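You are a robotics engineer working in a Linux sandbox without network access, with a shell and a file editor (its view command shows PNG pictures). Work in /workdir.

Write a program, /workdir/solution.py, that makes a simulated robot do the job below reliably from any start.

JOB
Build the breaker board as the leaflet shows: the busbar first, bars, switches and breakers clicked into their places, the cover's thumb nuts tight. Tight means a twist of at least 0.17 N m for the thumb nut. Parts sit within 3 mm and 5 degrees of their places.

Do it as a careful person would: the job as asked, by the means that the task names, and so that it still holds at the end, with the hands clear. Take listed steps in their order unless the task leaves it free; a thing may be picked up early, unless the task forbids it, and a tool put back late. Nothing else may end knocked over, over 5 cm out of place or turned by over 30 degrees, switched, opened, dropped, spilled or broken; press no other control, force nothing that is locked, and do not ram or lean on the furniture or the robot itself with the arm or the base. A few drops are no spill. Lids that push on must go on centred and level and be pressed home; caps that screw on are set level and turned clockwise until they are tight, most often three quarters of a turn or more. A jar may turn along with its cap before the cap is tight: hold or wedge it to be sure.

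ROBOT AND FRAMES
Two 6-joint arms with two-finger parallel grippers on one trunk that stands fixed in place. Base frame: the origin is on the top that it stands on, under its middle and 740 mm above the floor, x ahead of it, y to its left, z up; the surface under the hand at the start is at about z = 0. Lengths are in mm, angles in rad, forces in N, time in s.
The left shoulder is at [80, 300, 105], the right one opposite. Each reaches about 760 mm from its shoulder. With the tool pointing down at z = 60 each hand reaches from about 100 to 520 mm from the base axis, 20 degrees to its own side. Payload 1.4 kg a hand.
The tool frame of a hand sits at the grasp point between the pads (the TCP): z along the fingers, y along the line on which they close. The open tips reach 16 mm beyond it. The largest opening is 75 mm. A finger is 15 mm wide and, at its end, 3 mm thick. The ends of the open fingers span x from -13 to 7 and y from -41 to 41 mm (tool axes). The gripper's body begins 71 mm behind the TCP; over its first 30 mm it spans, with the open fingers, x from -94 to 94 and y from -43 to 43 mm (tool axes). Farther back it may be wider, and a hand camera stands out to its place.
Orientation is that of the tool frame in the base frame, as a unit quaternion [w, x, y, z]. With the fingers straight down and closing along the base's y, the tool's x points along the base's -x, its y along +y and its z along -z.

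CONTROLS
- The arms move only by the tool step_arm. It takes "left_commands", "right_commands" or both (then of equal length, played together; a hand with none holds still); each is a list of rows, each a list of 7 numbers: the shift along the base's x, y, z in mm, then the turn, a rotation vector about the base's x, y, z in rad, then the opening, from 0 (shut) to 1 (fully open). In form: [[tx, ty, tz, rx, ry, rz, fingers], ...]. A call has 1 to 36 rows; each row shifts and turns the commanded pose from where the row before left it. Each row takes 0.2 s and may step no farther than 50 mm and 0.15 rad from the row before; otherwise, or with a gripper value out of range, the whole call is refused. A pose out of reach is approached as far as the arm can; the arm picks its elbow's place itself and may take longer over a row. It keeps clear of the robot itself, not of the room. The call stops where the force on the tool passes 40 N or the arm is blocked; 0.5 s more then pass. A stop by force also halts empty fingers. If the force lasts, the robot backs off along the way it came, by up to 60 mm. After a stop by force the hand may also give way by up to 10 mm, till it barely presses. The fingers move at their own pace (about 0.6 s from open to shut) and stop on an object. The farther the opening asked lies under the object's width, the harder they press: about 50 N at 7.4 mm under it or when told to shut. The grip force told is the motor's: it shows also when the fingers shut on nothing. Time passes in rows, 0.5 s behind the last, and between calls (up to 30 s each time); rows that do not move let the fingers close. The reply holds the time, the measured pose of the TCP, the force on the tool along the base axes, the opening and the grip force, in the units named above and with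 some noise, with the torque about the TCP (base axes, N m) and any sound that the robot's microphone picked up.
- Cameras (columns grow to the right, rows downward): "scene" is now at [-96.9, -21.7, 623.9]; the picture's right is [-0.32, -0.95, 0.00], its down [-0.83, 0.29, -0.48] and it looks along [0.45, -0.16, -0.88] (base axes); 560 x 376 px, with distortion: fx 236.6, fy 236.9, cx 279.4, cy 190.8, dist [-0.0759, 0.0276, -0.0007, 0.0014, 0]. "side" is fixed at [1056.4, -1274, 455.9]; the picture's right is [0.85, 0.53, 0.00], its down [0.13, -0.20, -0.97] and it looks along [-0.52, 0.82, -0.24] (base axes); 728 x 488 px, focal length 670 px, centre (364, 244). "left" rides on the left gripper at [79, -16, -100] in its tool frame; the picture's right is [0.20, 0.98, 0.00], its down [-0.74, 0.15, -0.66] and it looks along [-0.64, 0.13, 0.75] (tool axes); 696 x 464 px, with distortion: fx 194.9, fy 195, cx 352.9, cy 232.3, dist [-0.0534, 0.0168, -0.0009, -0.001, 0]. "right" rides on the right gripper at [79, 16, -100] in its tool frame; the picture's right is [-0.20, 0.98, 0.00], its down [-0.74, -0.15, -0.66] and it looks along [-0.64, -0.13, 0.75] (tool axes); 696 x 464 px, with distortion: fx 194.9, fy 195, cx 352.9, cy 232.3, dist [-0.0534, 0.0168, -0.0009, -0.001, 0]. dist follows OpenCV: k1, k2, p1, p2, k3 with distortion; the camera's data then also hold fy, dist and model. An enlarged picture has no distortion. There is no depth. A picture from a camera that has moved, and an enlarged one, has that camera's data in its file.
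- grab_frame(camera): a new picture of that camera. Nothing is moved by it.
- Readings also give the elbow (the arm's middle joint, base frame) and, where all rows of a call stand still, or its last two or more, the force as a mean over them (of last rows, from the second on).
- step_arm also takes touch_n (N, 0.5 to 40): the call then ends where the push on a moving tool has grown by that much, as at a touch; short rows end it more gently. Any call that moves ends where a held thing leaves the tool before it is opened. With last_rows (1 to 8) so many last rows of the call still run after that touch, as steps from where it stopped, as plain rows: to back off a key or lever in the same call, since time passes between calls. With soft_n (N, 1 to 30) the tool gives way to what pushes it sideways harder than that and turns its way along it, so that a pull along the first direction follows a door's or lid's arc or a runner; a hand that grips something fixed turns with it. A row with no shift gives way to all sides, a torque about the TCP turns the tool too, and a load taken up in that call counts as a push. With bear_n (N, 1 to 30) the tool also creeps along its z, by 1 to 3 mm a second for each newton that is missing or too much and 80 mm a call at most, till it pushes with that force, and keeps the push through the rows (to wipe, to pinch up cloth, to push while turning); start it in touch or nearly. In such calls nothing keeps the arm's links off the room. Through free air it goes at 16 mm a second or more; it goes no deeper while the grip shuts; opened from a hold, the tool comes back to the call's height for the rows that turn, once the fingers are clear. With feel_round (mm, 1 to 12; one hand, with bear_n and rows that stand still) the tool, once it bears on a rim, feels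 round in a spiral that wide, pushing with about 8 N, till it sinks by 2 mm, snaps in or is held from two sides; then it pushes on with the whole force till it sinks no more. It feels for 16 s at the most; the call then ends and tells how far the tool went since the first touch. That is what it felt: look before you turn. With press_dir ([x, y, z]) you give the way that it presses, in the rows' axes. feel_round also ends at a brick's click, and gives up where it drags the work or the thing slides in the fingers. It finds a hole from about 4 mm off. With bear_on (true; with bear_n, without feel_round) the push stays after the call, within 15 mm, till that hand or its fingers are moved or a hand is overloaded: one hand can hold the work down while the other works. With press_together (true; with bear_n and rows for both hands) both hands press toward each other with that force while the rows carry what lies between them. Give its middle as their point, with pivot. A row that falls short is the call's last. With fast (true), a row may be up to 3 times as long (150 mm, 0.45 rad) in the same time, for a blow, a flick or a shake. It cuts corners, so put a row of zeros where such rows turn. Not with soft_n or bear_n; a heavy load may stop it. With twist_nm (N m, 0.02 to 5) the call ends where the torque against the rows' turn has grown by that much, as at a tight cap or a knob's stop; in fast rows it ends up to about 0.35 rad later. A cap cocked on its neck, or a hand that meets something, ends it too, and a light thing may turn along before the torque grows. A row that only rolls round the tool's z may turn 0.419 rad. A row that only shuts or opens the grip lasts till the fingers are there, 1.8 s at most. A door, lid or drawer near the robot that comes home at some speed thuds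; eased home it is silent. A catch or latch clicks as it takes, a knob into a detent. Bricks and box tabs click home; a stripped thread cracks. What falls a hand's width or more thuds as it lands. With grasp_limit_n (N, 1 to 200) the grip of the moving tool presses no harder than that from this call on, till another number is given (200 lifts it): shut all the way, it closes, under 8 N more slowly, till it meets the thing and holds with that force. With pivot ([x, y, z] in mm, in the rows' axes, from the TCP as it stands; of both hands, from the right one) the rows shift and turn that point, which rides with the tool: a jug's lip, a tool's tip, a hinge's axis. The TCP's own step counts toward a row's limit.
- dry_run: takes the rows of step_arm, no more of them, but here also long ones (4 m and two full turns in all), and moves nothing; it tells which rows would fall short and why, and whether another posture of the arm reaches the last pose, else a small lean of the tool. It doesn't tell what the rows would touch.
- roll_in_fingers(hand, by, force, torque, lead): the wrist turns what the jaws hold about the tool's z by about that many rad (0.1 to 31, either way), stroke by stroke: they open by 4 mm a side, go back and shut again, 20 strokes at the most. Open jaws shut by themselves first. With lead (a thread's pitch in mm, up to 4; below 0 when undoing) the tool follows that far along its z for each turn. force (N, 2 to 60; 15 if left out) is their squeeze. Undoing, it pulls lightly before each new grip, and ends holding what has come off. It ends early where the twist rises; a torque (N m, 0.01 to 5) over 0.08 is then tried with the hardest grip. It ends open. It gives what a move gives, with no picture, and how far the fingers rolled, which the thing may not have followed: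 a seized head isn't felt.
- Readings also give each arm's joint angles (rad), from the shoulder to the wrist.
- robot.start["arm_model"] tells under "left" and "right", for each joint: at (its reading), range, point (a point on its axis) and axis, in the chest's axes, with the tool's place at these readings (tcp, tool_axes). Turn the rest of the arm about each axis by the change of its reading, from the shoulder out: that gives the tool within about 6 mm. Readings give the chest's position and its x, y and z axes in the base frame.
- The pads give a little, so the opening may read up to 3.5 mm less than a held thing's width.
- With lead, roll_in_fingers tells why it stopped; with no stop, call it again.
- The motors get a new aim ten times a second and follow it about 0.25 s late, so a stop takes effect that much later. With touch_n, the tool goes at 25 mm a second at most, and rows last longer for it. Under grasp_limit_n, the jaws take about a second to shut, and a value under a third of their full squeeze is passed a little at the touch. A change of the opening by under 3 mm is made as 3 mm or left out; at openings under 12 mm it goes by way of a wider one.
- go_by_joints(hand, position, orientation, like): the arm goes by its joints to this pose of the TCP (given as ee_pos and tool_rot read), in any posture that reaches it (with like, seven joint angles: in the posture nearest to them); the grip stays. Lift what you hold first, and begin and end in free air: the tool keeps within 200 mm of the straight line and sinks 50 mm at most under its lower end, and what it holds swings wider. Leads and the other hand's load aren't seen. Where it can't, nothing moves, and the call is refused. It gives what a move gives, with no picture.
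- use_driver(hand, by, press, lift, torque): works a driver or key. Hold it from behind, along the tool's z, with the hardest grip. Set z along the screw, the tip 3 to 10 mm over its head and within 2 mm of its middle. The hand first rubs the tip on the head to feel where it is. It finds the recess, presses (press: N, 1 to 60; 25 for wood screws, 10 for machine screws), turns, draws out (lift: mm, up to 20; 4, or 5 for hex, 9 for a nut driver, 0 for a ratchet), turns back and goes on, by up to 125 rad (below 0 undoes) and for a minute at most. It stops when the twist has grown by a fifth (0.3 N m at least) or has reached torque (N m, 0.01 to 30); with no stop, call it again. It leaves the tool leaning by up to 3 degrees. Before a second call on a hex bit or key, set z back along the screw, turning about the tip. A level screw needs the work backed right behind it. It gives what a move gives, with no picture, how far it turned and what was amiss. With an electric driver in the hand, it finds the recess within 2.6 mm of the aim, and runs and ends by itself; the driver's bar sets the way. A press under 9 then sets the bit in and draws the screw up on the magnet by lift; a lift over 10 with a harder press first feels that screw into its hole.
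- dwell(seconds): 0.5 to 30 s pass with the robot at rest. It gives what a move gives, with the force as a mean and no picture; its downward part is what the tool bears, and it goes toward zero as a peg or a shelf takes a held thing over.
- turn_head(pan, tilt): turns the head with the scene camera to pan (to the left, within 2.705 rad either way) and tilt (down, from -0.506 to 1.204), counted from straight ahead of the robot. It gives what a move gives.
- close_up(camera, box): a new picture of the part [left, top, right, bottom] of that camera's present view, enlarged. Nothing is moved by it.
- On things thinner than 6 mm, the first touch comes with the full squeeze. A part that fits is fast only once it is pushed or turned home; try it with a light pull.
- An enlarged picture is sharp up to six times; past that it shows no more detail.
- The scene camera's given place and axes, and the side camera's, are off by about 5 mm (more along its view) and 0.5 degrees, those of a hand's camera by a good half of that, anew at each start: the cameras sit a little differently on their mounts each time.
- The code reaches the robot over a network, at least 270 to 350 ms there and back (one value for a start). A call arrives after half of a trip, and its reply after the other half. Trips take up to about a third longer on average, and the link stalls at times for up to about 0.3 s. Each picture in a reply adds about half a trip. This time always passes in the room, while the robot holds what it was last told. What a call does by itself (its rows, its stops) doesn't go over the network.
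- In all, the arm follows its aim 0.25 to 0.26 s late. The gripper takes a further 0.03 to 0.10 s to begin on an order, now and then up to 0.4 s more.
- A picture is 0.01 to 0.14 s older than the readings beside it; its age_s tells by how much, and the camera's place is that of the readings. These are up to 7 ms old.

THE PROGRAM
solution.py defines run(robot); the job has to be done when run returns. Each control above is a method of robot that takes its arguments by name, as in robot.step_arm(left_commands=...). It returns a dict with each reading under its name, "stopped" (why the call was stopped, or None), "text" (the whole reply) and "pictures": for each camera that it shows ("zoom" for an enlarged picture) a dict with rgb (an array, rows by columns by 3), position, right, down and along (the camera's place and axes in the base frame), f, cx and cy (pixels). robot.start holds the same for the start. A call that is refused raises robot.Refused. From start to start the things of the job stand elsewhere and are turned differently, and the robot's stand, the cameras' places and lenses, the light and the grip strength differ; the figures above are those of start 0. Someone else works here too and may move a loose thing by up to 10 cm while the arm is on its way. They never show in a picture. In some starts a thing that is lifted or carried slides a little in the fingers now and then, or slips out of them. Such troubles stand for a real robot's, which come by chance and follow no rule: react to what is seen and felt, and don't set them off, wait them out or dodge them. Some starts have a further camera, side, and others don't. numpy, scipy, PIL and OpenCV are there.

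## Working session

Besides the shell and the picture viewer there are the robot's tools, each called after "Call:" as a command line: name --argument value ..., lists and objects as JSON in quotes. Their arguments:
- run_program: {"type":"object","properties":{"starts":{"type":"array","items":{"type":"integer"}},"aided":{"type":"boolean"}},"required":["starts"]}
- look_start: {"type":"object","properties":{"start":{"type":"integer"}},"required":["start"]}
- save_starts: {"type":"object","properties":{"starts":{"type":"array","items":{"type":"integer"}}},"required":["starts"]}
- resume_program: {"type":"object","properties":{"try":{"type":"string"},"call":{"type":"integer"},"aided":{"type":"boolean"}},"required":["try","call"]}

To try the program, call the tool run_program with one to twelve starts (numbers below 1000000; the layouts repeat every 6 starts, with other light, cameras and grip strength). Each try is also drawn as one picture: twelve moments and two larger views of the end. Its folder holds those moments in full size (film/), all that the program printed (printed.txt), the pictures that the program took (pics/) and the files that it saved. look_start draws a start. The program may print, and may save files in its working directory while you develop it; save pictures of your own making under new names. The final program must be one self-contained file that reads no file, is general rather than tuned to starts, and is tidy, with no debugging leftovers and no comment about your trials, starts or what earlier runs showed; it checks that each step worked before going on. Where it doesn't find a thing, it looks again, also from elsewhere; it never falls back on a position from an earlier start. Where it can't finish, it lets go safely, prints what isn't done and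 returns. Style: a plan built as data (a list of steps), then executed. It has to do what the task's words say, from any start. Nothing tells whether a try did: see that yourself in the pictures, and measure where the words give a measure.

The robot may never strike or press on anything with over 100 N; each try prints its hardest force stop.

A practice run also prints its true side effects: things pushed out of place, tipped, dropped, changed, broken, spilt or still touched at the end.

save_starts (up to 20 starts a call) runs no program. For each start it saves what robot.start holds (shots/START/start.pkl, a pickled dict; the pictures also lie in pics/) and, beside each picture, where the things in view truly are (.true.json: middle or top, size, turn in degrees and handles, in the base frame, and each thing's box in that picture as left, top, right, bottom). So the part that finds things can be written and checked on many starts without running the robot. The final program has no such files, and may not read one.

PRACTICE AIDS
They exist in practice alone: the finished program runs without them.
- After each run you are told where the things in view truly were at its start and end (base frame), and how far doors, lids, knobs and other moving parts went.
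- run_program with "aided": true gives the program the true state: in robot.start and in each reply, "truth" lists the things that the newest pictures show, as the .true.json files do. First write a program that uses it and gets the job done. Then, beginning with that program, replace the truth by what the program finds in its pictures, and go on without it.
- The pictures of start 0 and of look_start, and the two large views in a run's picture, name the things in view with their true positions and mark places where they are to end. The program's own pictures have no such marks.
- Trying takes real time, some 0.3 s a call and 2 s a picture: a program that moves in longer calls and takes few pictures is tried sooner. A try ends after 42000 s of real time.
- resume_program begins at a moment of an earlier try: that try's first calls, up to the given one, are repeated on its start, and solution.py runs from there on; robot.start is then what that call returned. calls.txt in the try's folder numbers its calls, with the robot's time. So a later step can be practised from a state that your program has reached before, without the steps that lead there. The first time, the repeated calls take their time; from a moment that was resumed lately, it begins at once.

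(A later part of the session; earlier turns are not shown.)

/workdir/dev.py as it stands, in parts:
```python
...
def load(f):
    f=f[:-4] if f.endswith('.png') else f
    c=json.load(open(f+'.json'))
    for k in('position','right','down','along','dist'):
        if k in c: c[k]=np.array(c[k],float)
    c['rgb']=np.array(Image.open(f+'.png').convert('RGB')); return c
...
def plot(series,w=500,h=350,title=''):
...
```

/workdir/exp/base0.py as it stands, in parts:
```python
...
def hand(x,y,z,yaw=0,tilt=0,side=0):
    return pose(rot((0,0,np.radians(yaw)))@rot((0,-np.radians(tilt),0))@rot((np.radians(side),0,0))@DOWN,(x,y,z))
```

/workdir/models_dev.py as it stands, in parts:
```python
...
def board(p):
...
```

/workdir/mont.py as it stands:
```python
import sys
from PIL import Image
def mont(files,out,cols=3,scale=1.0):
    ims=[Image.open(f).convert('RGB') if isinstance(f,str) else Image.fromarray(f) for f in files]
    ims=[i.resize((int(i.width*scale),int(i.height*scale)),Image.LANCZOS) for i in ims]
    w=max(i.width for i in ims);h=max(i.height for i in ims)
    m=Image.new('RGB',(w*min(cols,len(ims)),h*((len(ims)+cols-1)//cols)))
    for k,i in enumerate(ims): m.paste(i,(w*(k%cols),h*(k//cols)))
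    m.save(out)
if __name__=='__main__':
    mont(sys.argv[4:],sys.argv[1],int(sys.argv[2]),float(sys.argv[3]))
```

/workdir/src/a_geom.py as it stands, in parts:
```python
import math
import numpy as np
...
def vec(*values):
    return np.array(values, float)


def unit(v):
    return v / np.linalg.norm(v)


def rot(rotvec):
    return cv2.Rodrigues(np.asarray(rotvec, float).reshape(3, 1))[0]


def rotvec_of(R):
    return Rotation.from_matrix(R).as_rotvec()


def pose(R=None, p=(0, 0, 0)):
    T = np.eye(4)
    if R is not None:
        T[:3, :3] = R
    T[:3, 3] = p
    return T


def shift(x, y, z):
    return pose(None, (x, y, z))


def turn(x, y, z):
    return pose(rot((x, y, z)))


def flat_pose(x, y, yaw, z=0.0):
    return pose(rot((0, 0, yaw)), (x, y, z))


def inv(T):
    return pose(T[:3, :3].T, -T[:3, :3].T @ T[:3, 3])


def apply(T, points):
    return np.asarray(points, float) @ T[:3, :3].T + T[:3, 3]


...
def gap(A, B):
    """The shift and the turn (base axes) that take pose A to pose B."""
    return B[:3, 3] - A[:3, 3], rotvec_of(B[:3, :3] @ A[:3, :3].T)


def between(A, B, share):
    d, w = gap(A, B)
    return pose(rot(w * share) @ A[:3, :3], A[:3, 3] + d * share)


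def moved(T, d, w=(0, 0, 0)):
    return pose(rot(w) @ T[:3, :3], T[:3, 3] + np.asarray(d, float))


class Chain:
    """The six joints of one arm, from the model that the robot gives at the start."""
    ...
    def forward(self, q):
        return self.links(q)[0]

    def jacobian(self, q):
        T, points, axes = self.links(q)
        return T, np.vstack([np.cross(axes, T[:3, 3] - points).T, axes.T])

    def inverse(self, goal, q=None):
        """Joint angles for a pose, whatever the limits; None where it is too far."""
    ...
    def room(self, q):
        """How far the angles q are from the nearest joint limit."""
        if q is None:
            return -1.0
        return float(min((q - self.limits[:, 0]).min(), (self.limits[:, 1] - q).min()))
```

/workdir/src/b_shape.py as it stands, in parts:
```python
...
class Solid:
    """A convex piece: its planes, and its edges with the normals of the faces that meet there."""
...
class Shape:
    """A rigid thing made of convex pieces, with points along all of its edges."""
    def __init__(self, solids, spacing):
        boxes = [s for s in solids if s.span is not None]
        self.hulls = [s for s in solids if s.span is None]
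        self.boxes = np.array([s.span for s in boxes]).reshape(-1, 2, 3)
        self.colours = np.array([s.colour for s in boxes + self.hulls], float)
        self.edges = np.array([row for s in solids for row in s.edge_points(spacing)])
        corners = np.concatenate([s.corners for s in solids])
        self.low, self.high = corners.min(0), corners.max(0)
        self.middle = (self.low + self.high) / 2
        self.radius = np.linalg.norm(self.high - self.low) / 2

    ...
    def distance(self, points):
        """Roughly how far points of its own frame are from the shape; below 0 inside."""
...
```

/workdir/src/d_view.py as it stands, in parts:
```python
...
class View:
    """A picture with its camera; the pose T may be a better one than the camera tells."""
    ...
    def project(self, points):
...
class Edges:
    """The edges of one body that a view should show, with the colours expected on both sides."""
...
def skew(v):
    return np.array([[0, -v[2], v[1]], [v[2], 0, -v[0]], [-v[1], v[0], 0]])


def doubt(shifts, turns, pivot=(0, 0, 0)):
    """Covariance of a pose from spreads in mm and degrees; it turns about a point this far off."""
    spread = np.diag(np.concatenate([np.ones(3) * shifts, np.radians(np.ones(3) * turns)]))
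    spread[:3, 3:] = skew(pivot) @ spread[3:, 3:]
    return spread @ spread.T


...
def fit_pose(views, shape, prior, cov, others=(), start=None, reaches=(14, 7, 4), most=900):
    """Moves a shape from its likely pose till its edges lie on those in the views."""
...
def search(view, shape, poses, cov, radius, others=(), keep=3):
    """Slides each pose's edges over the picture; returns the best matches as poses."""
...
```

View /workdir/pics/m.png

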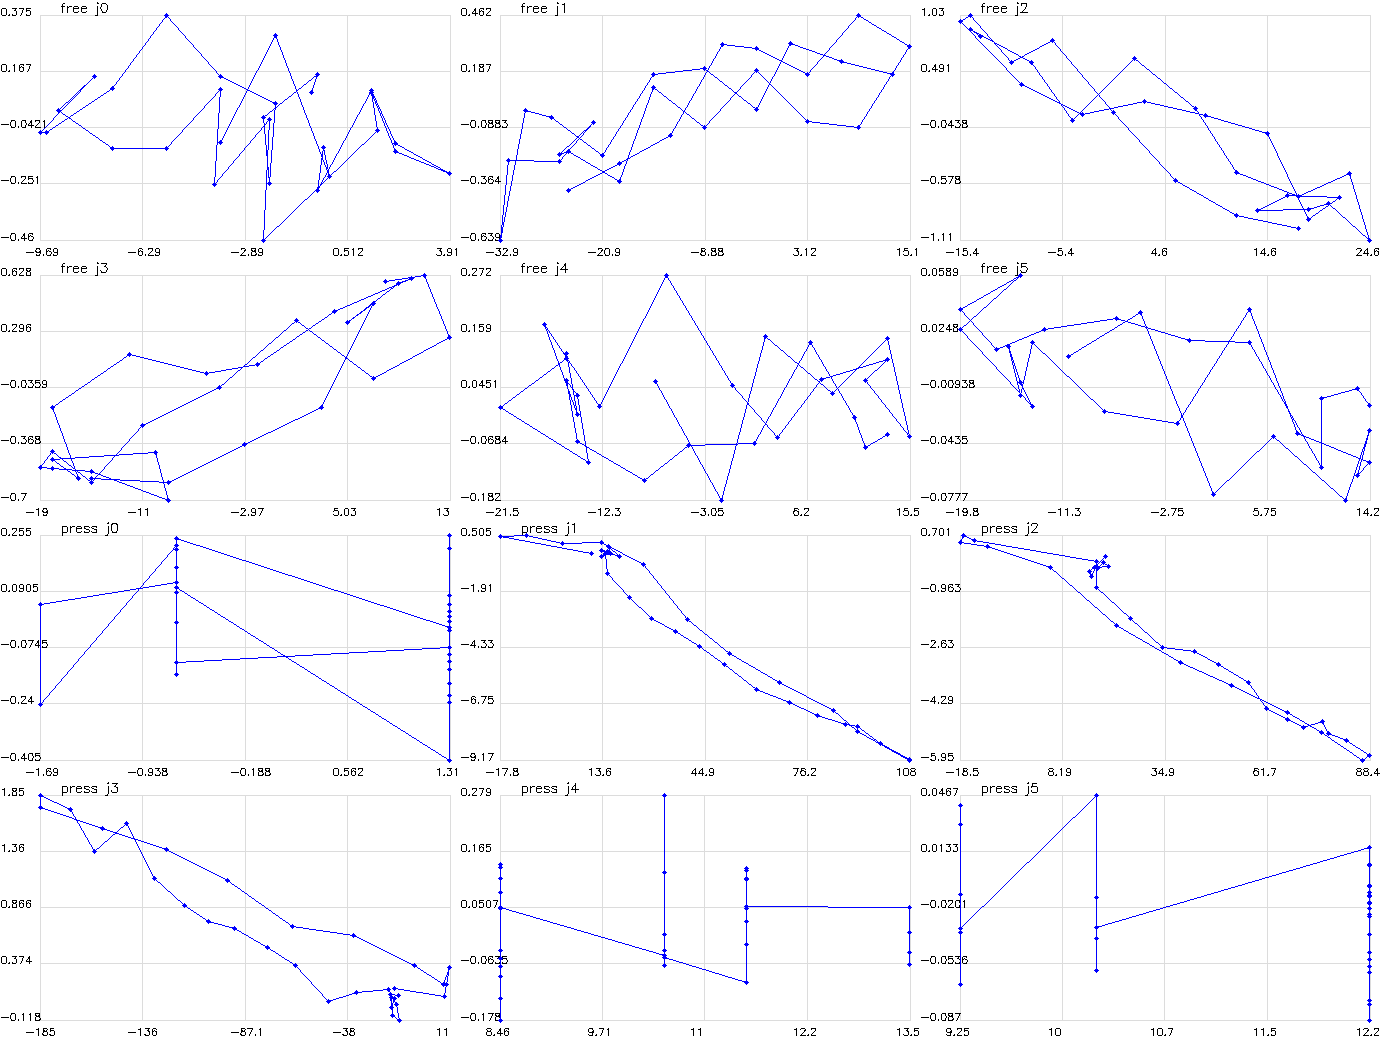

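```bash
cd /workdir
cat > src/c_models.py <<'EOF'


# ---------------------------------------------------------------- the kit

GREY, DARK, STEEL, SLOT = (170, 170, 165), (85, 85, 90), (135, 135, 130), (60, 60, 60)
WHITE, BLACK, BRASS, COPPER = (225, 225, 220), (50, 48, 50), (170, 135, 60), (150, 70, 30)
PAINT = {'black': BLACK, 'orange': (228, 125, 55), 'red': (200, 55, 55),
         'yellow': (230, 195, 45), 'blue': (50, 100, 195), 'green': (55, 150, 80)}
PITCH = 18.0
POST = vec(102, 62)


def board_shape():
    solids = [box(116, 81, (0, 3), GREY), box(93.9, 17.4, (26.7, 28.2), STEEL), box(93.9, 14, (3, 26.7), GREY)]
    for k in range(10):
        x = (k - 4.5) * PITCH
        solids.append(box((x - 5.45, x + 5.45), 2.45, (28.2, 28.25), SLOT))
    for a in (-1, 1):
        x = a * 48
        solids += [box((a * 116, a * 113), 81, (0, 19.9), GREY, 0.8), box(116, (a * 81, a * 78), (0, 19.9), GREY, 0.8),
                   box((a * 116, a * 137), 11, (0, 3), GREY), box((a * 90.85, a * 93.85), 17.4, (28.2, 39.5), DARK),
                   box((x - 41.3, x + 41.3), (54.5, 73.5), (3, 16.1), DARK),
                   box((a * 88.8, a * 91.5), (-43.2, -29.6), (3, 11.9), DARK),
                   rod(*a * POST, 5.55, (3, 71.1), WHITE), rod(*a * POST, 3.15, (71.1, 84.5), GREY)]
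        for b in (-1, 1):
            solids += [box((a * 70.1, a * 91.5), (-36.4 + b * 6.8, -36.4 + b * 4.15), (3, 11.9), DARK),
                       box((x + b * 41.3, x + b * 38.3), (54.5, 73.5), (16.1, 19.9), DARK)]
            solids += [box((x + b * 12, x + b * 41.3), (64 + c * 9.5, 64 + c * 6.5), (16.1, 19.9), DARK)
                       for c in (-1, 1)]
    return Shape(solids, 3.0)


def breaker_shape(colour, slots):
    half = slots * PITCH / 2 - 0.27
    return Shape([box(half, 42, (4, 47), WHITE, 0.7), box(half, (18, 42), (0, 6), WHITE, 0.7),
                  box(half, (-42, -18), (0, 6), WHITE, 0.7), box(half - 0.15, 22.3, (47, 67.5), PAINT[colour], 0.7),
                  box(half - 3.25, (-11.3, -4.8), (67.5, 75), BLACK, 1.2)], 2.0)


def bar_shape(colour):
    screws = [rod((k - 3) * 9.4, 0, 2.6, (18, 19), GREY) for k in range(7)]
    return Shape([box(38, 6.2, (0, 12), PAINT[colour], 0.8), box(34, 4, (12, 18), BRASS, 0.3)] + screws, 1.5)


def busbar_shape():
    teeth = [box((x - 4, x + 4), 0.9, (14, 20), COPPER) for x in (np.arange(10) - 4.5) * PITCH]
    return Shape([box(88, 3.5, (0, 14), PAINT['orange'], 0.5)] + teeth, 2.0)


def cover_shape():
    solids = [box(39.3, (-43.3, -33.3), (64, 82), (105, 105, 105), 2)]
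    for a in (-1, 1):
        solids += [box(120, (a * 23.5, a * 85), (61, 64), WHITE), box((a * 91.3, a * 120), 85, (61, 64), WHITE),
                   box(120, (a * 82, a * 85), (0, 64), WHITE), box((a * 117, a * 120), 85, (0, 64), WHITE),
                   rod(*a * POST, 3.9, (64, 64.05), SLOT)]
    return Shape(solids, 3.0)


def nut_shape():
    return Shape([rod(0, 0, 12.5, (0, 18), BLACK), rod(0, 0, 3.4, (18, 18.05), (15, 15, 15))], 1.5)


def finger_solids(opening):
    """Each finger by its cross-sections: height, near and far edge, inner and outer face."""
    sections = [(16, 3.9, -4.7, 0, 3.4), (8.4, 5.5, -15.4, 0, 4.2), (-9.4, 5.1, -29.2, 0.2, 7.4),
                (-55, 5.5, -65.3, 3.2, 26.2)]
    solids = []
    for a in (-1, 1):
        rings = [[(x, a * (opening / 2 + y), z)
                  for x, y in ((near, inner), (near, outer), (far, inner + 0.5 * (z < 12)), (far, inner + 2.6))]
                 for z, near, far, inner, outer in sections]
        solids += [Solid(low + high, (55, 55, 57)) for low, high in zip(rings, rings[1:])]
    return solids


@functools.lru_cache(maxsize=None)
def hand_shape(side, opening):
    """The gripper with its camera and the wrist, in the tool frame."""
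    y, reach = (16 if side == 'right' else -16), max(50, opening / 2 + 28)
    stalk = [(x, y + b, z + c) for x, z in ((70, -112), (-20, -165)) for b in (-6, 6) for c in (-6, 6)]
    return Shape(finger_solids(opening) + [
        box((-94, 7), reach, (-80, -55), BLACK), rod(-44, 0, 32, (-200, -80), BLACK, 8),
        box((-96, -70), 22, (-120, -80), BLACK), box((62, 96), (y - 17, y + 17), (-118, -84), BLACK),
        Solid(stalk, BLACK), box((-120, -10), 36, (-275, -135), BLACK)], 6.0)
EOF
sed -i 's/^import math$/import functools\nimport math/' src/a_geom.py
cat > src/e_arm.py <<'EOF'


# ---------------------------------------------------------------- arms

FRICTION = vec(7, 23, 19, 16, 17, 17) / 1000       # how far each joint trails its command, rad
STIFFNESS = vec(80, 85, 72, 10, 10, 10) * 1000     # N mm / rad
FULL_OPENING = 75.0
UP = vec(0, 0, 1)


class Trouble(Exception):
    """A step cannot be done this way."""


def tool_reading(reply, side):
    w, x, y, z = reply[side + '_tool_rot']
    return pose(Rotation.from_quat([x, y, z, w]).as_matrix(), reply[side + '_ee_pos'])


def zoom_on(robot, camera, view, points, most):
    """An enlarged picture of the part of a view that holds these points."""
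    pixels = view.project(points)
    size = vec(view.width, view.height)
    half = size / 2 * min(1.0, max(1 / most, (np.ptp(pixels, axis=0) / size).max()))
    middle = np.clip((pixels.min(0) + pixels.max(0)) / 2, half, size - half)
    frame = [float(v) for v in (*np.maximum(middle - half, 0), *np.minimum(middle + half, size))]
    zoom = View(robot.close_up(camera=camera, box=frame)['pictures']['zoom'])
    zoom.T = view.T @ inv(view.told) @ zoom.told
    return zoom


class Arm:
    """One arm. It learns from its camera how its readings err, and leads its joints through their friction."""

    def __init__(self, robot, side):
        self.robot, self.side = robot, side
        self.chain = Chain(robot.start['arm_model'][side], vec(*robot.start['chest position']))
        self.mount = inv(tool_reading(robot.start, side)) @ View(robot.start['pictures'][side]).told
        self.errors = np.zeros(15)                  # six joints, the base's shift, the tool's shift and turn
        self.spread = np.diag(np.r_[[0.015, 0.015, 0.015, 0.04, 0.04, 0.04], [5, 5, 2], np.zeros(6)] ** 2)
        self.lag = np.zeros(6)                      # command less reading, joint by joint
        self.grip = FULL_OPENING
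        self.held = None
        self.sounds = []
        self.q = None
        self.read(robot.start)
        self.forget(1.0)

    def read(self, reply):
        coarse = vec(*reply[self.side + '_joint angles'])[Chain.USED]
        T, J = self.chain.jacobian(coarse)
        fine = J[:3] * 0.0003 ** 2
        miss = vec(*reply[self.side + '_ee_pos']) - T[:3, 3]
        q = coarse + fine.T @ np.linalg.solve(fine @ J[:3].T + 0.1 ** 2 * np.eye(3), miss)
        if self.q is not None:
            self.forget(np.abs(q - self.q).max())
        self.q, self.stopped = q, reply.get('stopped')
        self.force = vec(*reply.get(self.side + '_mean force', reply[self.side + '_wrist_force']))
        self.torque = vec(*reply[self.side + '_torque'])
        self.opening = reply[self.side + '_width']
        self.text = reply.get('text', '')
        if self.held:
            self.held.T = self.tool() @ self.held.in_hand

    def forget(self, turned):
        """What was learned about the tool's local error fades as the joints turn."""
        keep = math.exp(-turned / 0.6 - 0.01)
        fade = np.r_[np.ones(9), np.full(6, keep)]
        self.errors *= fade
        self.spread *= np.outer(fade, fade)
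        self.spread[9:, 9:] += (1 - keep ** 2) * doubt(1.5, 0.5)

    def tool(self, q=None):
        """Where the tool truly is."""
        T = self.chain.forward((self.q if q is None else q) + self.errors[:6])
        return moved(T, self.errors[6:9] + self.errors[9:12], self.errors[12:])

    def angles(self, T, near=None):
        """The readings at which the tool truly has the pose T."""
        bare = moved(T, -self.errors[6:9] - self.errors[9:12], -self.errors[12:])
        q = self.chain.inverse(bare, None if near is None else near + self.errors[:6])
        return None if q is None else q - self.errors[:6]

    def influence(self, point):
        """How the errors shift and turn a point that rides with the tool."""
        T, J = self.chain.jacobian(self.q + self.errors[:6])
        carry = np.eye(6)
        carry[:3, 3:] = -skew(point - T[:3, 3])
        return carry @ np.hstack([J, np.eye(6)[:, :3], np.eye(6)])

    def body(self):
        return hand_shape(self.side, round(self.opening)), self.tool()

    def snap(self, *regions, most=4):
        """A picture from the hand, and an enlarged one of each set of points."""
        view = View(self.robot.grab_frame(camera=self.side)['pictures'][self.side], self.tool() @ self.mount)
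        return [view] + [zoom_on(self.robot, self.side, view, points, most) for points in regions]

    def play(self, aims, grips=None, rest=1, free=True, **options):
        """Commands these joint angles one after the other."""
        before, aim = self.q, self.q + self.lag
        grips = [self.grip] * len(aims) if grips is None else grips
        rows, T = [], self.chain.forward(aim)
        for aim, self.grip in zip(aims, grips):
            goal = self.chain.forward(aim)
            d, w = gap(T, goal)
            count = int(max(np.linalg.norm(d) / 48, np.linalg.norm(w) / 0.145)) + 1
            rows += [[*map(float, d / count), *map(float, w / count), self.grip / FULL_OPENING]] * count
            T = goal
        rows += [[0.0] * 6 + [self.grip / FULL_OPENING]] * rest
        for first in range(0, len(rows), 36):
            reply = self.robot.step_arm(**{self.side + '_commands': rows[first:first + 36]}, **options)
            self.read(reply)
            self.note(reply)
            if self.stopped:
                self.lag = self.deflection(-self.force)
                return
        self.lag = aim - self.q
        if free:
            slid = np.clip((self.q - before) / 0.01, -1, 1) * (self.lag * (self.q - before) > 0)
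            self.lag = np.clip(self.lag + 0.5 * np.abs(slid) * (np.sign(slid) * FRICTION - self.lag),
                               -1.2 * FRICTION, 1.2 * FRICTION)

    def note(self, reply):
        self.sounds += [word for word in ('click', 'thud', 'crack') if word in reply['text'].lower()]

    def deflection(self, force, at=None):
        """How far the commands must lead the joints for the tool to push with this force."""
        T, J = self.chain.jacobian(self.q)
        arm = np.zeros(3) if at is None else at - self.tool()[:3, 3]
        return J.T @ np.r_[force, np.cross(arm, force)] / STIFFNESS

    def lead(self, route):
        """Commands for a route of joint angles, each ahead of its joint by the friction."""
        lag, last, aims = np.clip(self.lag, -FRICTION, FRICTION), self.q.copy(), []
        for q in route:
            moving = np.abs(q - last) > 0.002
            lag = np.where(moving, 0.9 * FRICTION * np.sign(q - last), lag)
            last = np.where(moving, q, last)
            aims.append(last + lag)
        return aims

    def line(self, goal, step):
        """The joint angles along a straight line from the tool to the goal."""
        here, q, route = self.tool(), self.q, []
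        d, w = gap(here, goal)
        count = int(max(np.linalg.norm(d), 300 * np.linalg.norm(w)) / step) + 1
        for k in range(count):
            q = self.angles(between(here, goal, (k + 1) / count), q)
            if self.chain.room(q) < 0:
                raise Trouble('out of reach')
            route.append(q)
        return route

    def slide(self, goal, step=12, **options):
        self.play(self.lead(self.line(goal, step)), **options)

    def squeeze(self, opening, **options):
        self.play([self.q + self.lag], [min(opening, FULL_OPENING)], rest=2, **options)

    def settle(self, goal, weights, tries=8):
        """Nudges as few joints as it takes till the weighted miss from the goal is small; tells whether it is."""
        for _ in range(tries):
            miss = weights @ np.concatenate(gap(self.tool(), goal))
            if np.linalg.norm(miss) < 1:
                return True
            J = weights @ self.chain.jacobian(self.q + self.errors[:6])[1]
            options = []
            for chosen in itertools.product((0, 1), repeat=6):
                A = J * chosen
                step = np.linalg.solve(A.T @ A + 100 * np.eye(6), A.T @ miss)
                scatter = 0.0015 ** 2 * (A * A).sum()
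                options.append((((miss - A @ step) ** 2).sum() + scatter, chosen, step))
            _, chosen, step = min(options[1:], key=lambda option: option[0])
            way = np.sign(step)
            ahead = np.maximum(self.lag * way, 0.85 * FRICTION)
            self.play([self.q + np.where(chosen, step + way * ahead, np.clip(self.lag, -0.6 * FRICTION, 0.6 * FRICTION))])
        return np.linalg.norm(weights @ np.concatenate(gap(self.tool(), goal))) < 1


def tolerance(tool, frame, shifts, turns):
    """Weights for a miss of the tool, from what a frame that rides with it may be off: mm and degrees, own axes."""
    carry = np.eye(6)
    carry[:3, 3:] = -skew(frame[:3, 3] - tool[:3, 3])
    own = np.kron(np.eye(2), frame[:3, :3].T)
    return np.diag(1 / np.r_[np.ones(3) * shifts, np.radians(np.ones(3) * turns)]) @ own @ carry
EOF
sed -i 's/^import math$/import itertools\nimport math/' src/a_geom.py
cat > exp/e6.py <<'EOF'
def run(robot):
    a=Arm(robot,'right'); rng=np.random.default_rng(0)
    np.set_printoptions(precision=1,suppress=True,linewidth=170)
    real=a.play; log=[]
    def play(aims,*x,**k):
        q,lag=a.q.copy(),a.lag.copy(); real(aims,*x,**k); log.append((q,lag,np.array(aims),a.q.copy(),a.lag.copy()))
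    a.play=play
    for i in range(14):
        G=hand(rng.uniform(330,400),rng.uniform(-260,-120),rng.uniform(118,135),rng.uniform(-60,-30),rng.uniform(8,20))
        try: a.slide(G,25)
        except Trouble as e: print(e); continue
        W=tolerance(G,G,(.5,.5,1.5),(1,1,.5)); out=[]
        for k in range(8):
            m=W@np.concatenate(gap(a.tool(),G)); out.append(np.linalg.norm(m))
            if k==0: print(np.concatenate(gap(a.tool(),G))*[1,1,1,57,57,57],end=' ')
            if a.settle(G,W,1): out.append(np.linalg.norm(W@np.concatenate(gap(a.tool(),G)))); break
        print(np.array(out))
    pickle.dump(log,open('log.pkl','wb'))
EOF
./mk src/[a-e]_*.py exp/base0.py exp/e6.py
```

```text
(no output)
```

Call:
run_program --starts '[6]'

```text
start 6: the program ran to its end; ended at 95 s after 70 calls; force stops 0; side effects: none; picture: runs/010_start6/film.png
truly, at the start (base frame, mm): comb busbar middle [437.0, -408.0, 10.0], turned -21.0 degrees; breaker board cover middle [661.0, -305.0, 41.0], turned -43.0 degrees; blue neutral bar middle [491.0, -336.0, 10.0], turned -57.0 degrees; green earth bar middle [594.0, -419.0, 10.0], turned -34.0 degrees; black main switch middle [326.0, 147.0, 37.0], turned -11.0 degrees; orange safety switch middle [213.0, -238.0, 37.0], turned -66.0 degrees; red breaker middle [219.0, -54.0, 37.0], turned -54.0 degrees; yellow breaker middle [360.0, 1.0, 37.0], turned -58.0 degrees; yellow breaker middle [123.0, 44.0, 37.0], turned -71.0 degrees; blue breaker middle [126.0, -107.0, 37.0], turned -72.0 degrees; blue breaker middle [220.0, 194.0, 37.0], turned -43.0 degrees; green breaker middle [335.0, 50.0, 37.0], turned -49.0 degrees; thumb nut middle [300.0, -280.0, 9.0], turned -62.0 degrees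; thumb nut middle [367.0, -284.0, 9.0], turned -48.0 degrees; torch middle [297.0, 410.0, 22.0], turned -25.0 degrees; leaflet middle [639.0, 34.0, 133.0], turned -44.0 degrees
truly, at the end (base frame, mm): comb busbar middle [437.0, -408.0, 10.0], turned -21.0 degrees; breaker board cover middle [661.0, -305.0, 41.0], turned -43.0 degrees; blue neutral bar middle [491.0, -336.0, 10.0], turned -57.0 degrees; green earth bar middle [594.0, -419.0, 10.0], turned -34.0 degrees; black main switch middle [326.0, 147.0, 37.0], turned -11.0 degrees; orange safety switch middle [213.0, -238.0, 37.0], turned -66.0 degrees; red breaker middle [219.0, -54.0, 37.0], turned -54.0 degrees; yellow breaker middle [360.0, 1.0, 37.0], turned -58.0 degrees; yellow breaker middle [123.0, 44.0, 37.0], turned -71.0 degrees; blue breaker middle [126.0, -107.0, 37.0], turned -72.0 degrees; blue breaker middle [220.0, 194.0, 37.0], turned -43.0 degrees; green breaker middle [335.0, 50.0, 37.0], turned -49.0 degrees; thumb nut middle [300.0, -280.0, 9.0], turned -62.0 degrees; thumb nut middle [367.0, -284.0, 9.0], turned -48.0 degrees; torch middle [297.0, 410.0, 22.0], turned -25.0 degrees; leaflet middle [639.0, 34.0, 133.0], turned -44.0 degrees
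[ 1.5 -0.2  1.3 -0.  -0.6 -0.3] [3.6 0.7]
[ 1.2  0.6  0.8  0.1 -0.3  0.2] [3.  1.9 3.4 2.7 1.6 0.7]
[ 1.6  0.8  1.7  0.1 -0.2  0.1] [3.9 1.7 2.  0.7]
[ 0.6 -0.8  0.9 -0.2 -0.2 -0.2] [2.4 1.1 0.7]
[ 0.1  1.  -2.4 -0.4  0.4  0.5] [3.5 2.4 1.4 0.7]
[ 1.3 -0.6  0.5  0.3 -0.3 -0.2] [3.2 1.5 1.6 4.1 1.3 1. ]
[-0.7  2.7  0.2 -0.1 -0.2  0.9] [5.6 2.  1.3 1.2 0.8]
[-0.9 -0.3 -1.  -0.   0.1  0.3] [2.3 3.7 0.8]
[-0.   2.   0.8  0.4 -0.   0.4] [3.9 1.2 0.9]
[-0.3 -0.2  0.9 -0.  -0.1 -0.4] [1.4 3.2 2.4 1.9 1. ]
[0.2 0.5 0.1 0.1 0.1 0.1] [1.2 2.6 4.2 1.5 2.3 2.5 1.9 1. ]
[-1.1 -1.1 -0.5 -0.1  0.3  0. ] [3.1 3.7 3.5 2.3 2.9 2.1 1.5 0.8]
[ 1.5  1.4  2.4  0.2 -0.5  0.6] [4.6 1.4 1.5 0.6]
[ 0.8 -0.6  0.8  0.1  0.1 -0. ] [2.2 3.4 1.9 2.1 1.9 1.6 2.3 1.2]
```

```bash
cd /workdir && cat > t.py <<'EOF'
from dev import *
log=pickle.load(open('runs/010_start6/log.pkl','rb'))
FR=vec(7,23,19,16,17,17)/1000
ims=[]
for j in range(6):
    X=[];Y=[];N=[]
    for q,lag,aims,q2,lag2 in log:
        if len(aims)==1:
            x=(aims[0]-q)[j]; d=(q2-q)[j]; X.append(x*1000);Y.append(d*1000)
    X=np.array(X);Y=np.array(Y); o=np.argsort(X)
    im=plot([(X[o],Y[o]),(np.array([X.min(),-850*FR[j],850*FR[j],X.max()]),np.array([X.min()+850*FR[j],0,0,X.max()-850*FR[j]]))],500,350,f'j{j}'); ims.append(im)
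mont(ims,'pics/m.png',3)
EOF
python3 t.py
```

```text
(no output)
```

View /workdir/pics/m.png

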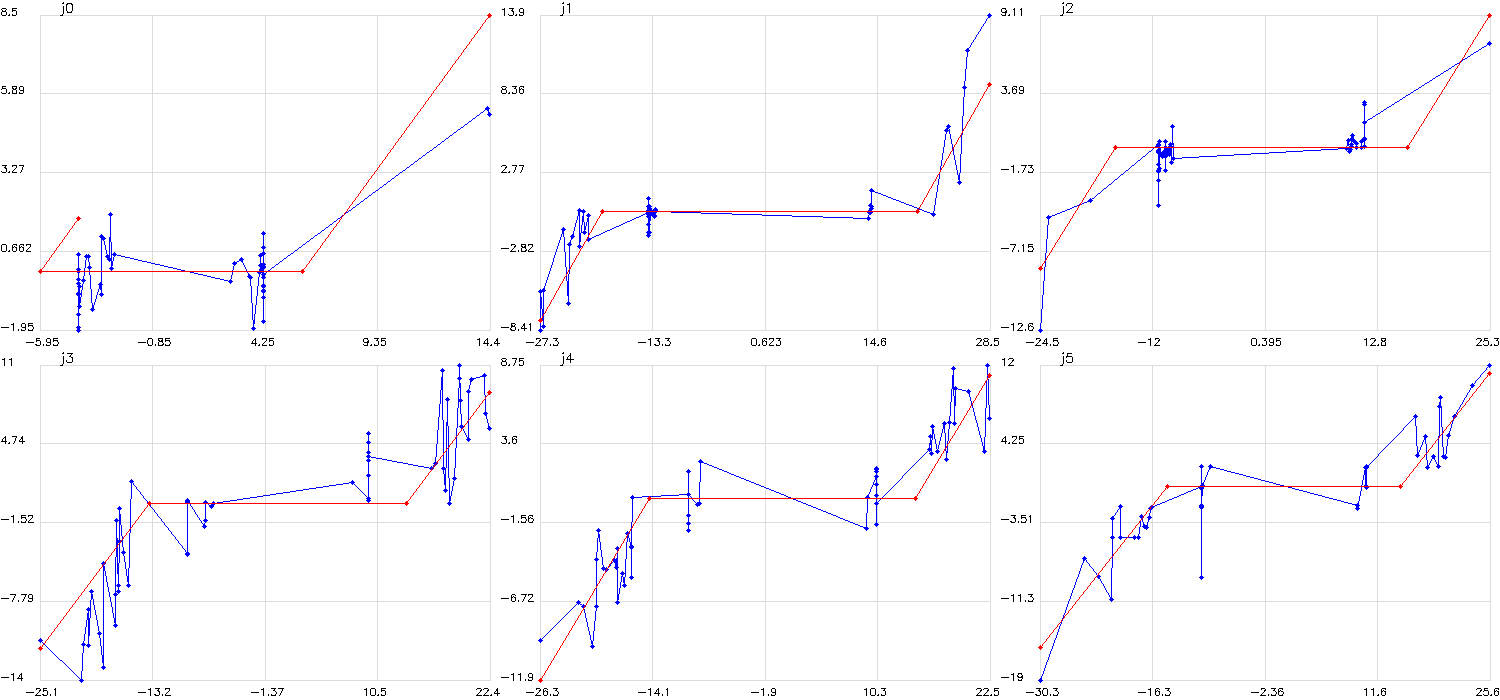

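```bash
cd /workdir && python3 - <<'EOF'
import re
s=open('src/e_arm.py').read()
s=s.replace("0.85 * FRICTION)\n            self.play([self.q + np.where(chosen, step + way * ahead, np.clip(self.lag, -0.6 * FRICTION, 0.6 * FRICTION))])",
"0.8 * FRICTION)\n            self.play([self.q + np.where(chosen, step + way * ahead, 0.2 * self.lag)])")
open('src/e_arm.py','w').write(s)
EOF
cat > src/f_world.py <<'EOF'


# ---------------------------------------------------------------- what stands where

class Thing:
    """A rigid thing, where it is thought to be, and how surely."""

    def __init__(self, name, shape, kind=None):
        self.name, self.shape, self.kind = name, shape, kind
        self.T, self.cov = None, np.zeros((6, 6))
        self.in_hand = None
        self.placed = False

    def rest_at(self, T, shifts, turns):
        """It stands upright at this pose, give or take so many mm and degrees."""
        self.T, self.cov = T, doubt((shifts, shifts, 0.3), (0.2, 0.2, turns))

    def corners(self, margin=0.0):
        spans = zip(self.shape.low - margin, self.shape.high + margin)
        return apply(self.T, list(itertools.product(*spans)))


def separation(a, A, b, B, enough):
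    """The least distance between two posed shapes; anything over 'enough' is as good."""
    if np.linalg.norm(apply(A, a.middle) - apply(B, b.middle)) > a.radius + b.radius + enough:
        return enough
    for one, other, T in ((a, b, inv(B) @ A), (b, a, inv(A) @ B)):
        points = apply(T, one.skin)
        near = ((points > other.low - enough) & (points < other.high + enough)).all(1)
        if near.any():
            enough = min(enough, other.distance(points[near]).min())
    return enough


class World:
    """The things on the table and the two arms."""

    def __init__(self, robot):
        self.robot = robot
        self.arms = {side: Arm(robot, side) for side in ('right', 'left')}
        self.board = Thing('board', board_shape())
        self.things = [self.board]

    def bodies(self, *leave_out):
        return [(t.shape, t.T) for t in self.things if t.T is not None and t not in leave_out]

    def hiding(self, thing):
        """All that may stand between a camera and this thing."""
        return self.bodies(thing) + [arm.body() for arm in self.arms.values()]

    def find_mount(self, arm):
        """Measures where the hand's camera sits, by the open fingers in its picture."""
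        fingers, T = Shape(finger_solids(arm.opening), 1.0), arm.tool()
        views = arm.snap(apply(T, [(0, -40, 20), (0, 40, 20), (0, 0, -35)]), most=3.5)
        cov = doubt(3.5, 0.05) + doubt(0, 0.25, views[0].T[:3, 3] - T[:3, 3])
        rough = fit_pose(views[:1], fingers, T, cov, reaches=(12, 8, 5, 3))
        fit = fit_pose(views[1:], fingers, T, cov, start=rough.T, reaches=(8, 5, 3))
        if fit.score > 0.3:
            arm.mount = inv(fit.T) @ views[0].T
        return fit.score

    def match(self, views, thing, cov, least):
        """Fits a thing near its expected pose; where that is unsure, several matches are weighed."""
        others, eye = self.hiding(thing), views[0].T[:3, 3]
        blur = math.sqrt(np.trace(cov[:3, :3])) * views[0].focal[0] / np.linalg.norm(thing.T[:3, 3] - eye)
        starts = [thing.T]
        if blur > 3:
            starts += search(views[0], thing.shape, [thing.T], cov, min(40, int(2.5 * blur)), others)
        fits = [fit_pose(views[:1], thing.shape, thing.T, cov, others, start, (10, 6, 3) if blur > 3 else (5, 3), 500)
                for start in starts]
        fit = max(fits, key=lambda f: f.score)
        if len(views) > 1:
            fit = fit_pose(views, thing.shape, thing.T, cov, others, fit.T, (7, 4, 3))
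        print('   match', thing.name, [round(f.score, 2) for f in fits], round(fit.score, 2), fit.count, (np.concatenate(gap(thing.T, fit.T)) * [1, 1, 1, 57, 57, 57]).round(1))
        return fit if fit.score >= least and fit.count >= 25 else None

    def sight(self, arm, views, thing, least=0.35):
        """Finds a resting thing in the hand's pictures, and corrects both its pose and the arm's errors."""
        H = arm.influence(thing.T[:3, 3])
        prior = H @ arm.spread @ H.T + thing.cov
        fit = self.match(views, thing, prior, least)
        if fit is None:
            return False
        loose, sharp = np.linalg.inv(prior), np.linalg.inv(fit.cov)
        temper = np.linalg.inv(np.eye(6) + (sharp - loose) @ doubt(0.12, 0.08))
        after = np.linalg.inv(loose + temper @ (sharp - loose))
        offset = after @ temper @ sharp @ np.concatenate(gap(thing.T, fit.T))
        gain = arm.spread @ H.T @ loose
        arm.errors -= gain @ offset
        arm.spread -= gain @ (prior - after) @ gain.T
        own = thing.cov @ loose @ offset
        thing.T = moved(thing.T, own[:3], own[3:])
        if arm.held:
            arm.held.T = arm.tool() @ arm.held.in_hand
        for view in views:
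            view.T = arm.tool() @ arm.mount
        return True

    def sight_held(self, arm, views, slip=1.0, least=0.35):
        """Measures how the held thing sits between the fingers."""
        thing, T = arm.held, arm.tool()
        axes = np.kron(np.eye(2), T[:3, :3])
        pivot = T[:3, :3].T @ (apply(T, (0, 0, 10)) - thing.T[:3, 3])
        cov = axes @ doubt((2 * slip, 0.7, 2 * slip), (1.0, 3 * slip, 1.0), pivot) @ axes.T
        fit = self.match(views, thing, cov, least)
        if fit:
            thing.T, thing.in_hand = fit.T, inv(T) @ fit.T
        return fit is not None

    def clearance(self, arm, q, opening, load=None, leave_out=(), enough=40.0):
        """How near the arm at the angles q, and its load (a shape and its pose in the hand), come to anything."""
        T = arm.tool(q)
        moving = [(hand_shape(arm.side, round(opening)), T)] + ([(load[0], T @ load[1])] if load else [])
        fixed = self.bodies(arm.held, *leave_out) + [a.body() for a in self.arms.values() if a is not arm]
        for shape, pose_ in moving:
            for other, at in fixed:
                enough = separation(shape, pose_, other, at, enough)
        return enough

    def raised(self, arm, T, height, near):
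        """The joint angles on the way straight up from a pose; the tool leans outward where it must."""
        outward = unit((T[:3, 3] - arm.chain.points[0]) * (1, 1, 0))
        route, lean = [near], 0.0
        count = math.ceil((height - T[2, 3]) / 20)
        for k in range(count):
            while True:
                goal = moved(T, UP * (height - T[2, 3]) * (k + 1) / count, np.cross(outward, UP) * lean)
                q = arm.angles(goal, route[-1])
                if arm.chain.room(q) > 0.03:
                    break
                lean += 0.035
                if lean > 1.0:
                    return None
            route.append(q)
        return route

    def travel(self, arm, goal):
        """Up, across and down to a pose in free air, along the lowest way that keeps clear of everything."""
        end = arm.angles(goal)
        if arm.chain.room(end) < 0:
            raise Trouble('out of reach')
        load = arm.held and (arm.held.shape, arm.held.in_hand)
        near = lambda q: self.clearance(arm, q, arm.opening, load)
        ways = []
        for height in (0, 120, 150, 180, 210, 250, 300):
            up, down = self.raised(arm, arm.tool(), height, arm.q), self.raised(arm, goal, height, end)
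            if up and down:
                count = int(np.abs((down[-1] - up[-1]) / (0.06, 0.06, 0.08, 0.1, 0.1, 0.12)).max()) + 1
                across = list(np.linspace(up[-1], down[-1], count + 1))
                wanted = [min(22, near(q) + 3 * k) for q, k in ((arm.q, 0), (end, 0))]
                spare = min(near(q) - min(22, wanted[0] + 4 * k, wanted[1] + 4 * (count - k)) * (height == 0) - 22 * (height > 0)
                            for k, q in enumerate(across))
                ways.append((spare, up[1:] + across + down[::-1]))
                if spare > -1:
                    break
        spare, route = max(ways, key=lambda way: way[0])
        print('   travel', arm.side, goal[:3, 3].round(), 'height', height, 'spare', round(spare, 1), len(route))
        if spare < -15:
            raise Trouble('no free way')
        arm.play(arm.lead(route))
        if arm.stopped:
            raise Trouble('the arm met something')
EOF
python3 - <<'EOF'
s=open('/workdir/src/b_shape.py').read()
s=s.replace("""        self.low, self.high = corners""","""        points = np.concatenate([corners, self.edges[:, :3]])
        self.skin = points[np.unique((points / 4).round(), axis=0, return_index=True)[1]]
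        self.low, self.high = corners""")
open('/workdir/src/b_shape.py','w').write(s)
EOF
cat > exp/base1.py <<'EOF'

import pickle
np.set_printoptions(precision=1,suppress=True,linewidth=170)
DOWN=np.diag([-1.,1,-1])
def hand(x,y,z,yaw=0,tilt=0,side=0):
    return pose(rot((0,0,np.radians(yaw)))@rot((0,-np.radians(tilt),0))@rot((np.radians(side),0,0))@DOWN,(x,y,z))
def tip(x,y,z,yaw=0,tilt=0): return hand(x,y,z,yaw,tilt)@shift(0,0,-16)
def d6(A,B):
    D=inv(A)@B; return np.r_[D[:3,3],np.degrees(rotvec_of(D[:3,:3]))].round(1)
L0=dict(busbar=(437,-408,-21),cover=(661,-305,-43),bluebar=(491,-336,-57),greenbar=(594,-419,-34),black=(326,147,-11),orange=(213,-238,-66),red=(219,-54,-54),yellow=(360,1,-58),yellow2=(123,44,-71),blue=(126,-107,-72),blue2=(220,194,-43),green=(335,50,-49),nut=(300,-280,-62),nut2=(367,-284,-48))
def setup(robot):
    w=World(robot); w.board.rest_at(flat_pose(418,-155,np.radians(-44.5)),.01,.01); w.board.cov*=.01; P={}
    for n,(x,y,a) in L0.items():
        k=n.rstrip('2')
        S={'busbar':busbar_shape,'cover':cover_shape,'nut':nut_shape,'bluebar':lambda:bar_shape('blue'),'greenbar':lambda:bar_shape('green')}.get(k,lambda:breaker_shape(k,2 if k in('black','orange') else 1))()
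        P[n]=t=Thing(n,S); t.rest_at(flat_pose(x,y,np.radians(a)),3,1.5); w.things.append(t)
    for a in w.arms.values():
        def note(reply,a=a):
            ex=[l for l in reply['text'].split('\n') if not any(l.startswith(p) for p in('t:','left_','right_','chest','head','right joints','left joints'))]
            if ex or reply['stopped']: print('   !',reply['stopped'],ex)
            Arm.note(a,reply)
        a.note=note
    return w,P
def keep(name,views,items,w):
    ims=[]
    for v in views:
        im=v.rgb.copy()
        for t in items:
            for u in Edges(v,t.shape,t.T,w.hiding(t),most=1500).pixels: cv2.circle(im,tuple((u*16).astype(int)),8,(255,0,0),-1,cv2.LINE_AA,4)
        ims.append(im)
    cv2.imwrite(name+'.png',np.hstack(ims)[...,::-1])
def pick(w,a,t,G,width):
    a.grip=min(75,width+22)
    w.travel(a,moved(t.T@G,(0,0,45)))
    w.sight(a,a.snap(t.corners(8)),t)
    a.slide(moved(t.T@G,(0,0,22)))
    vs=a.snap(t.corners(8)); w.sight(a,vs,t); keep('pre_'+t.name,vs,[t],w)
    a.slide(t.T@G,6); g=t.T@G
    a.settle(g,tolerance(g,g,(1.5,1,1),(1.5,2,1.5)),3); print('at grasp',d6(g,a.tool()),a.force)
    a.squeeze(0); print('width',a.opening,d6(g,a.tool()))
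    a.held=t; t.in_hand=inv(a.tool())@t.T
    a.slide(moved(a.tool(),(0,0,25)),8)
    vs=a.snap(t.corners(8)); w.sight_held(a,vs); keep('held_'+t.name,vs,[t],w); print('in hand',d6(inv(G),t.in_hand),a.opening)
def align(w,a,t,S,h,n=2):
    for k in range(n):
        vs=a.snap(t.corners(14)); w.sight_held(a,vs,.4); w.sight(a,vs,w.board)
        g=S@shift(0,0,h)@inv(t.in_hand)
        if np.linalg.norm(gap(a.tool(),g)[0])>4: a.slide(g,6)
        ok=a.settle(g,tolerance(g,S@shift(0,0,h),(.5,.5,1.5),(1,.6,.4))); print('aligned',ok,d6(S,t.T))
    return vs
def lower(w,a,t,S,h0,h1=-8,step=2.):
    for h in np.arange(h0-step,h1,-step):
        a.play(a.lead([a.angles(S@shift(0,0,h)@inv(t.in_hand),a.q)]),rest=2,free=a.force[2]<3); print('  down',h,d6(S,t.T),a.force)
        if a.force[2]>5: break
def press(w,a,t,S,forces):
    for f in forces:
        a.play([a.q+a.deflection(-UP*f)],rest=2,free=False); print('  press',f,d6(S,t.T),a.force,a.torque)
        if 'click' in a.sounds: break
def release(w,a,t,S,width):
    a.play([a.q],rest=2); a.squeeze(width+7); a.held=None; t.rest_at(t.T,1,1); t.cov=doubt(1.5,2)
    a.slide(moved(a.tool(),(0,0,25)),8)
    vs=a.snap(t.corners(14)); w.sight(a,vs,w.board); w.sight(a,vs,t); keep('done_'+t.name,vs,[t,w.board],w); print('DONE',t.name,d6(S,t.T),a.sounds); a.sounds=[]
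EOF
cat > exp/e7.py <<'EOF'
def run(robot):
    w,P=setup(robot); a=w.arms['right']; B=w.board.T
    print('mount',w.find_mount(a),a.mount[:3,3])
    w.travel(a,hand(390,-160,140,-44,14)); vs=a.snap(); w.sight(a,vs,w.board); keep('board',vs,[w.board],w)
    for n,S,G,width,h in (('busbar',(0,-36.4,3),tip(-3,0,4,0,10),7,13),('bluebar',(-48,64,16.1),tip(-3,0,5,0,20),12.4,8)):
        t=P[n]; S=B@shift(*S)
        pick(w,a,t,G,width)
        w.travel(a,S@shift(0,0,45)@inv(t.in_hand))
        align(w,a,t,S,30,1); vs=align(w,a,t,S,h,2); keep('over_'+n,vs,[t,w.board],w)
        lower(w,a,t,S,h); press(w,a,t,S,(8,12,16,20,25,30)); release(w,a,t,S,width)
EOF
./mk src/[a-f]_*.py exp/base1.py exp/e7.py
```

```text
(no output)
```

Call:
run_program --starts '[6]'

```text
start 6: the program crashed; ended at 13 s after 10 calls; force stops 0; side effects: none; picture: runs/011_start6/film.png
truly, at the start (base frame, mm): comb busbar middle [437.0, -408.0, 10.0], turned -21.0 degrees; breaker board cover middle [661.0, -305.0, 41.0], turned -43.0 degrees; blue neutral bar middle [491.0, -336.0, 10.0], turned -57.0 degrees; green earth bar middle [594.0, -419.0, 10.0], turned -34.0 degrees; black main switch middle [326.0, 147.0, 37.0], turned -11.0 degrees; orange safety switch middle [213.0, -238.0, 37.0], turned -66.0 degrees; red breaker middle [219.0, -54.0, 37.0], turned -54.0 degrees; yellow breaker middle [360.0, 1.0, 37.0], turned -58.0 degrees; yellow breaker middle [123.0, 44.0, 37.0], turned -71.0 degrees; blue breaker middle [126.0, -107.0, 37.0], turned -72.0 degrees; blue breaker middle [220.0, 194.0, 37.0], turned -43.0 degrees; green breaker middle [335.0, 50.0, 37.0], turned -49.0 degrees; thumb nut middle [300.0, -280.0, 9.0], turned -62.0 degrees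; thumb nut middle [367.0, -284.0, 9.0], turned -48.0 degrees; torch middle [297.0, 410.0, 22.0], turned -25.0 degrees; leaflet middle [639.0, 34.0, 133.0], turned -44.0 degrees
truly, at the end (base frame, mm): comb busbar middle [437.0, -408.0, 10.0], turned -21.0 degrees; breaker board cover middle [661.0, -305.0, 41.0], turned -43.0 degrees; blue neutral bar middle [491.0, -336.0, 10.0], turned -57.0 degrees; green earth bar middle [594.0, -419.0, 10.0], turned -34.0 degrees; black main switch middle [326.0, 147.0, 37.0], turned -11.0 degrees; orange safety switch middle [213.0, -238.0, 37.0], turned -66.0 degrees; red breaker middle [219.0, -54.0, 37.0], turned -54.0 degrees; yellow breaker middle [360.0, 1.0, 37.0], turned -58.0 degrees; yellow breaker middle [123.0, 44.0, 37.0], turned -71.0 degrees; blue breaker middle [126.0, -107.0, 37.0], turned -72.0 degrees; blue breaker middle [220.0, 194.0, 37.0], turned -43.0 degrees; green breaker middle [335.0, 50.0, 37.0], turned -49.0 degrees; thumb nut middle [300.0, -280.0, 9.0], turned -62.0 degrees; thumb nut middle [367.0, -284.0, 9.0], turned -48.0 degrees; torch middle [297.0, 410.0, 22.0], turned -25.0 degrees; leaflet middle [639.0, 34.0, 133.0], turned -44.0 degrees
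mount 0.6001706348188707 [  85.    14.4 -104.4]
   travel right [ 390. -160.  140.] height 0 spare 18.0 12
   match board [0.54, 0.54, 0.36, 0.13] 0.54 363 [-6.3 -4.3  0.5 -0.5  0.9 -2. ]
   travel right [ 432. -406.   65.] height 0 spare 9.1 14
   match busbar [0.34, 0.31, 0.33, 0.33] 0.39 748 [ 8.2 -1.9 -3.  -1.1  0.1 -0.2]
   match busbar [0.33, 0.33, 0.34, 0.28] 0.35 836 [-0.1 -0.4 -0.6 -2.4  0.6  0.2]
Traceback (most recent call last):
  File "solution.py", line 954, in run
    pick(w,a,t,G,width)
    ~~~~^^^^^^^^^^^^^^^
  File "solution.py", line 922, in pick
    vs=a.snap(t.corners(8)); w.sight(a,vs,t); keep('pre_'+t.name,vs,[t],w)
                                              ~~~~^^^^^^^^^^^^^^^^^^^^^^^^
  File "solution.py", line 916, in keep
    cv2.imwrite(name+'.png',np.hstack(ims)[...,::-1])
                            ~~~~~~~~~^^^^^
ValueError: all the input array dimensions except for the concatenation axis must match exactly, but along dimension 0, the array at index 0 has size 464 and the array at index 1 has size 460
```

```bash
cd /workdir && sed -i 's/ims.append(im)$/ims.append(im[:460])/' exp/base1.py && sed -i 's/def sight(self, arm, views, thing, least=0.35)/def sight(self, arm, views, thing, least=0.25)/; s/slip=1.0, least=0.35/slip=1.0, least=0.25/' src/f_world.py && ./mk src/[a-f]_*.py exp/base1.py exp/e7.py
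```

```text
(no output)
```

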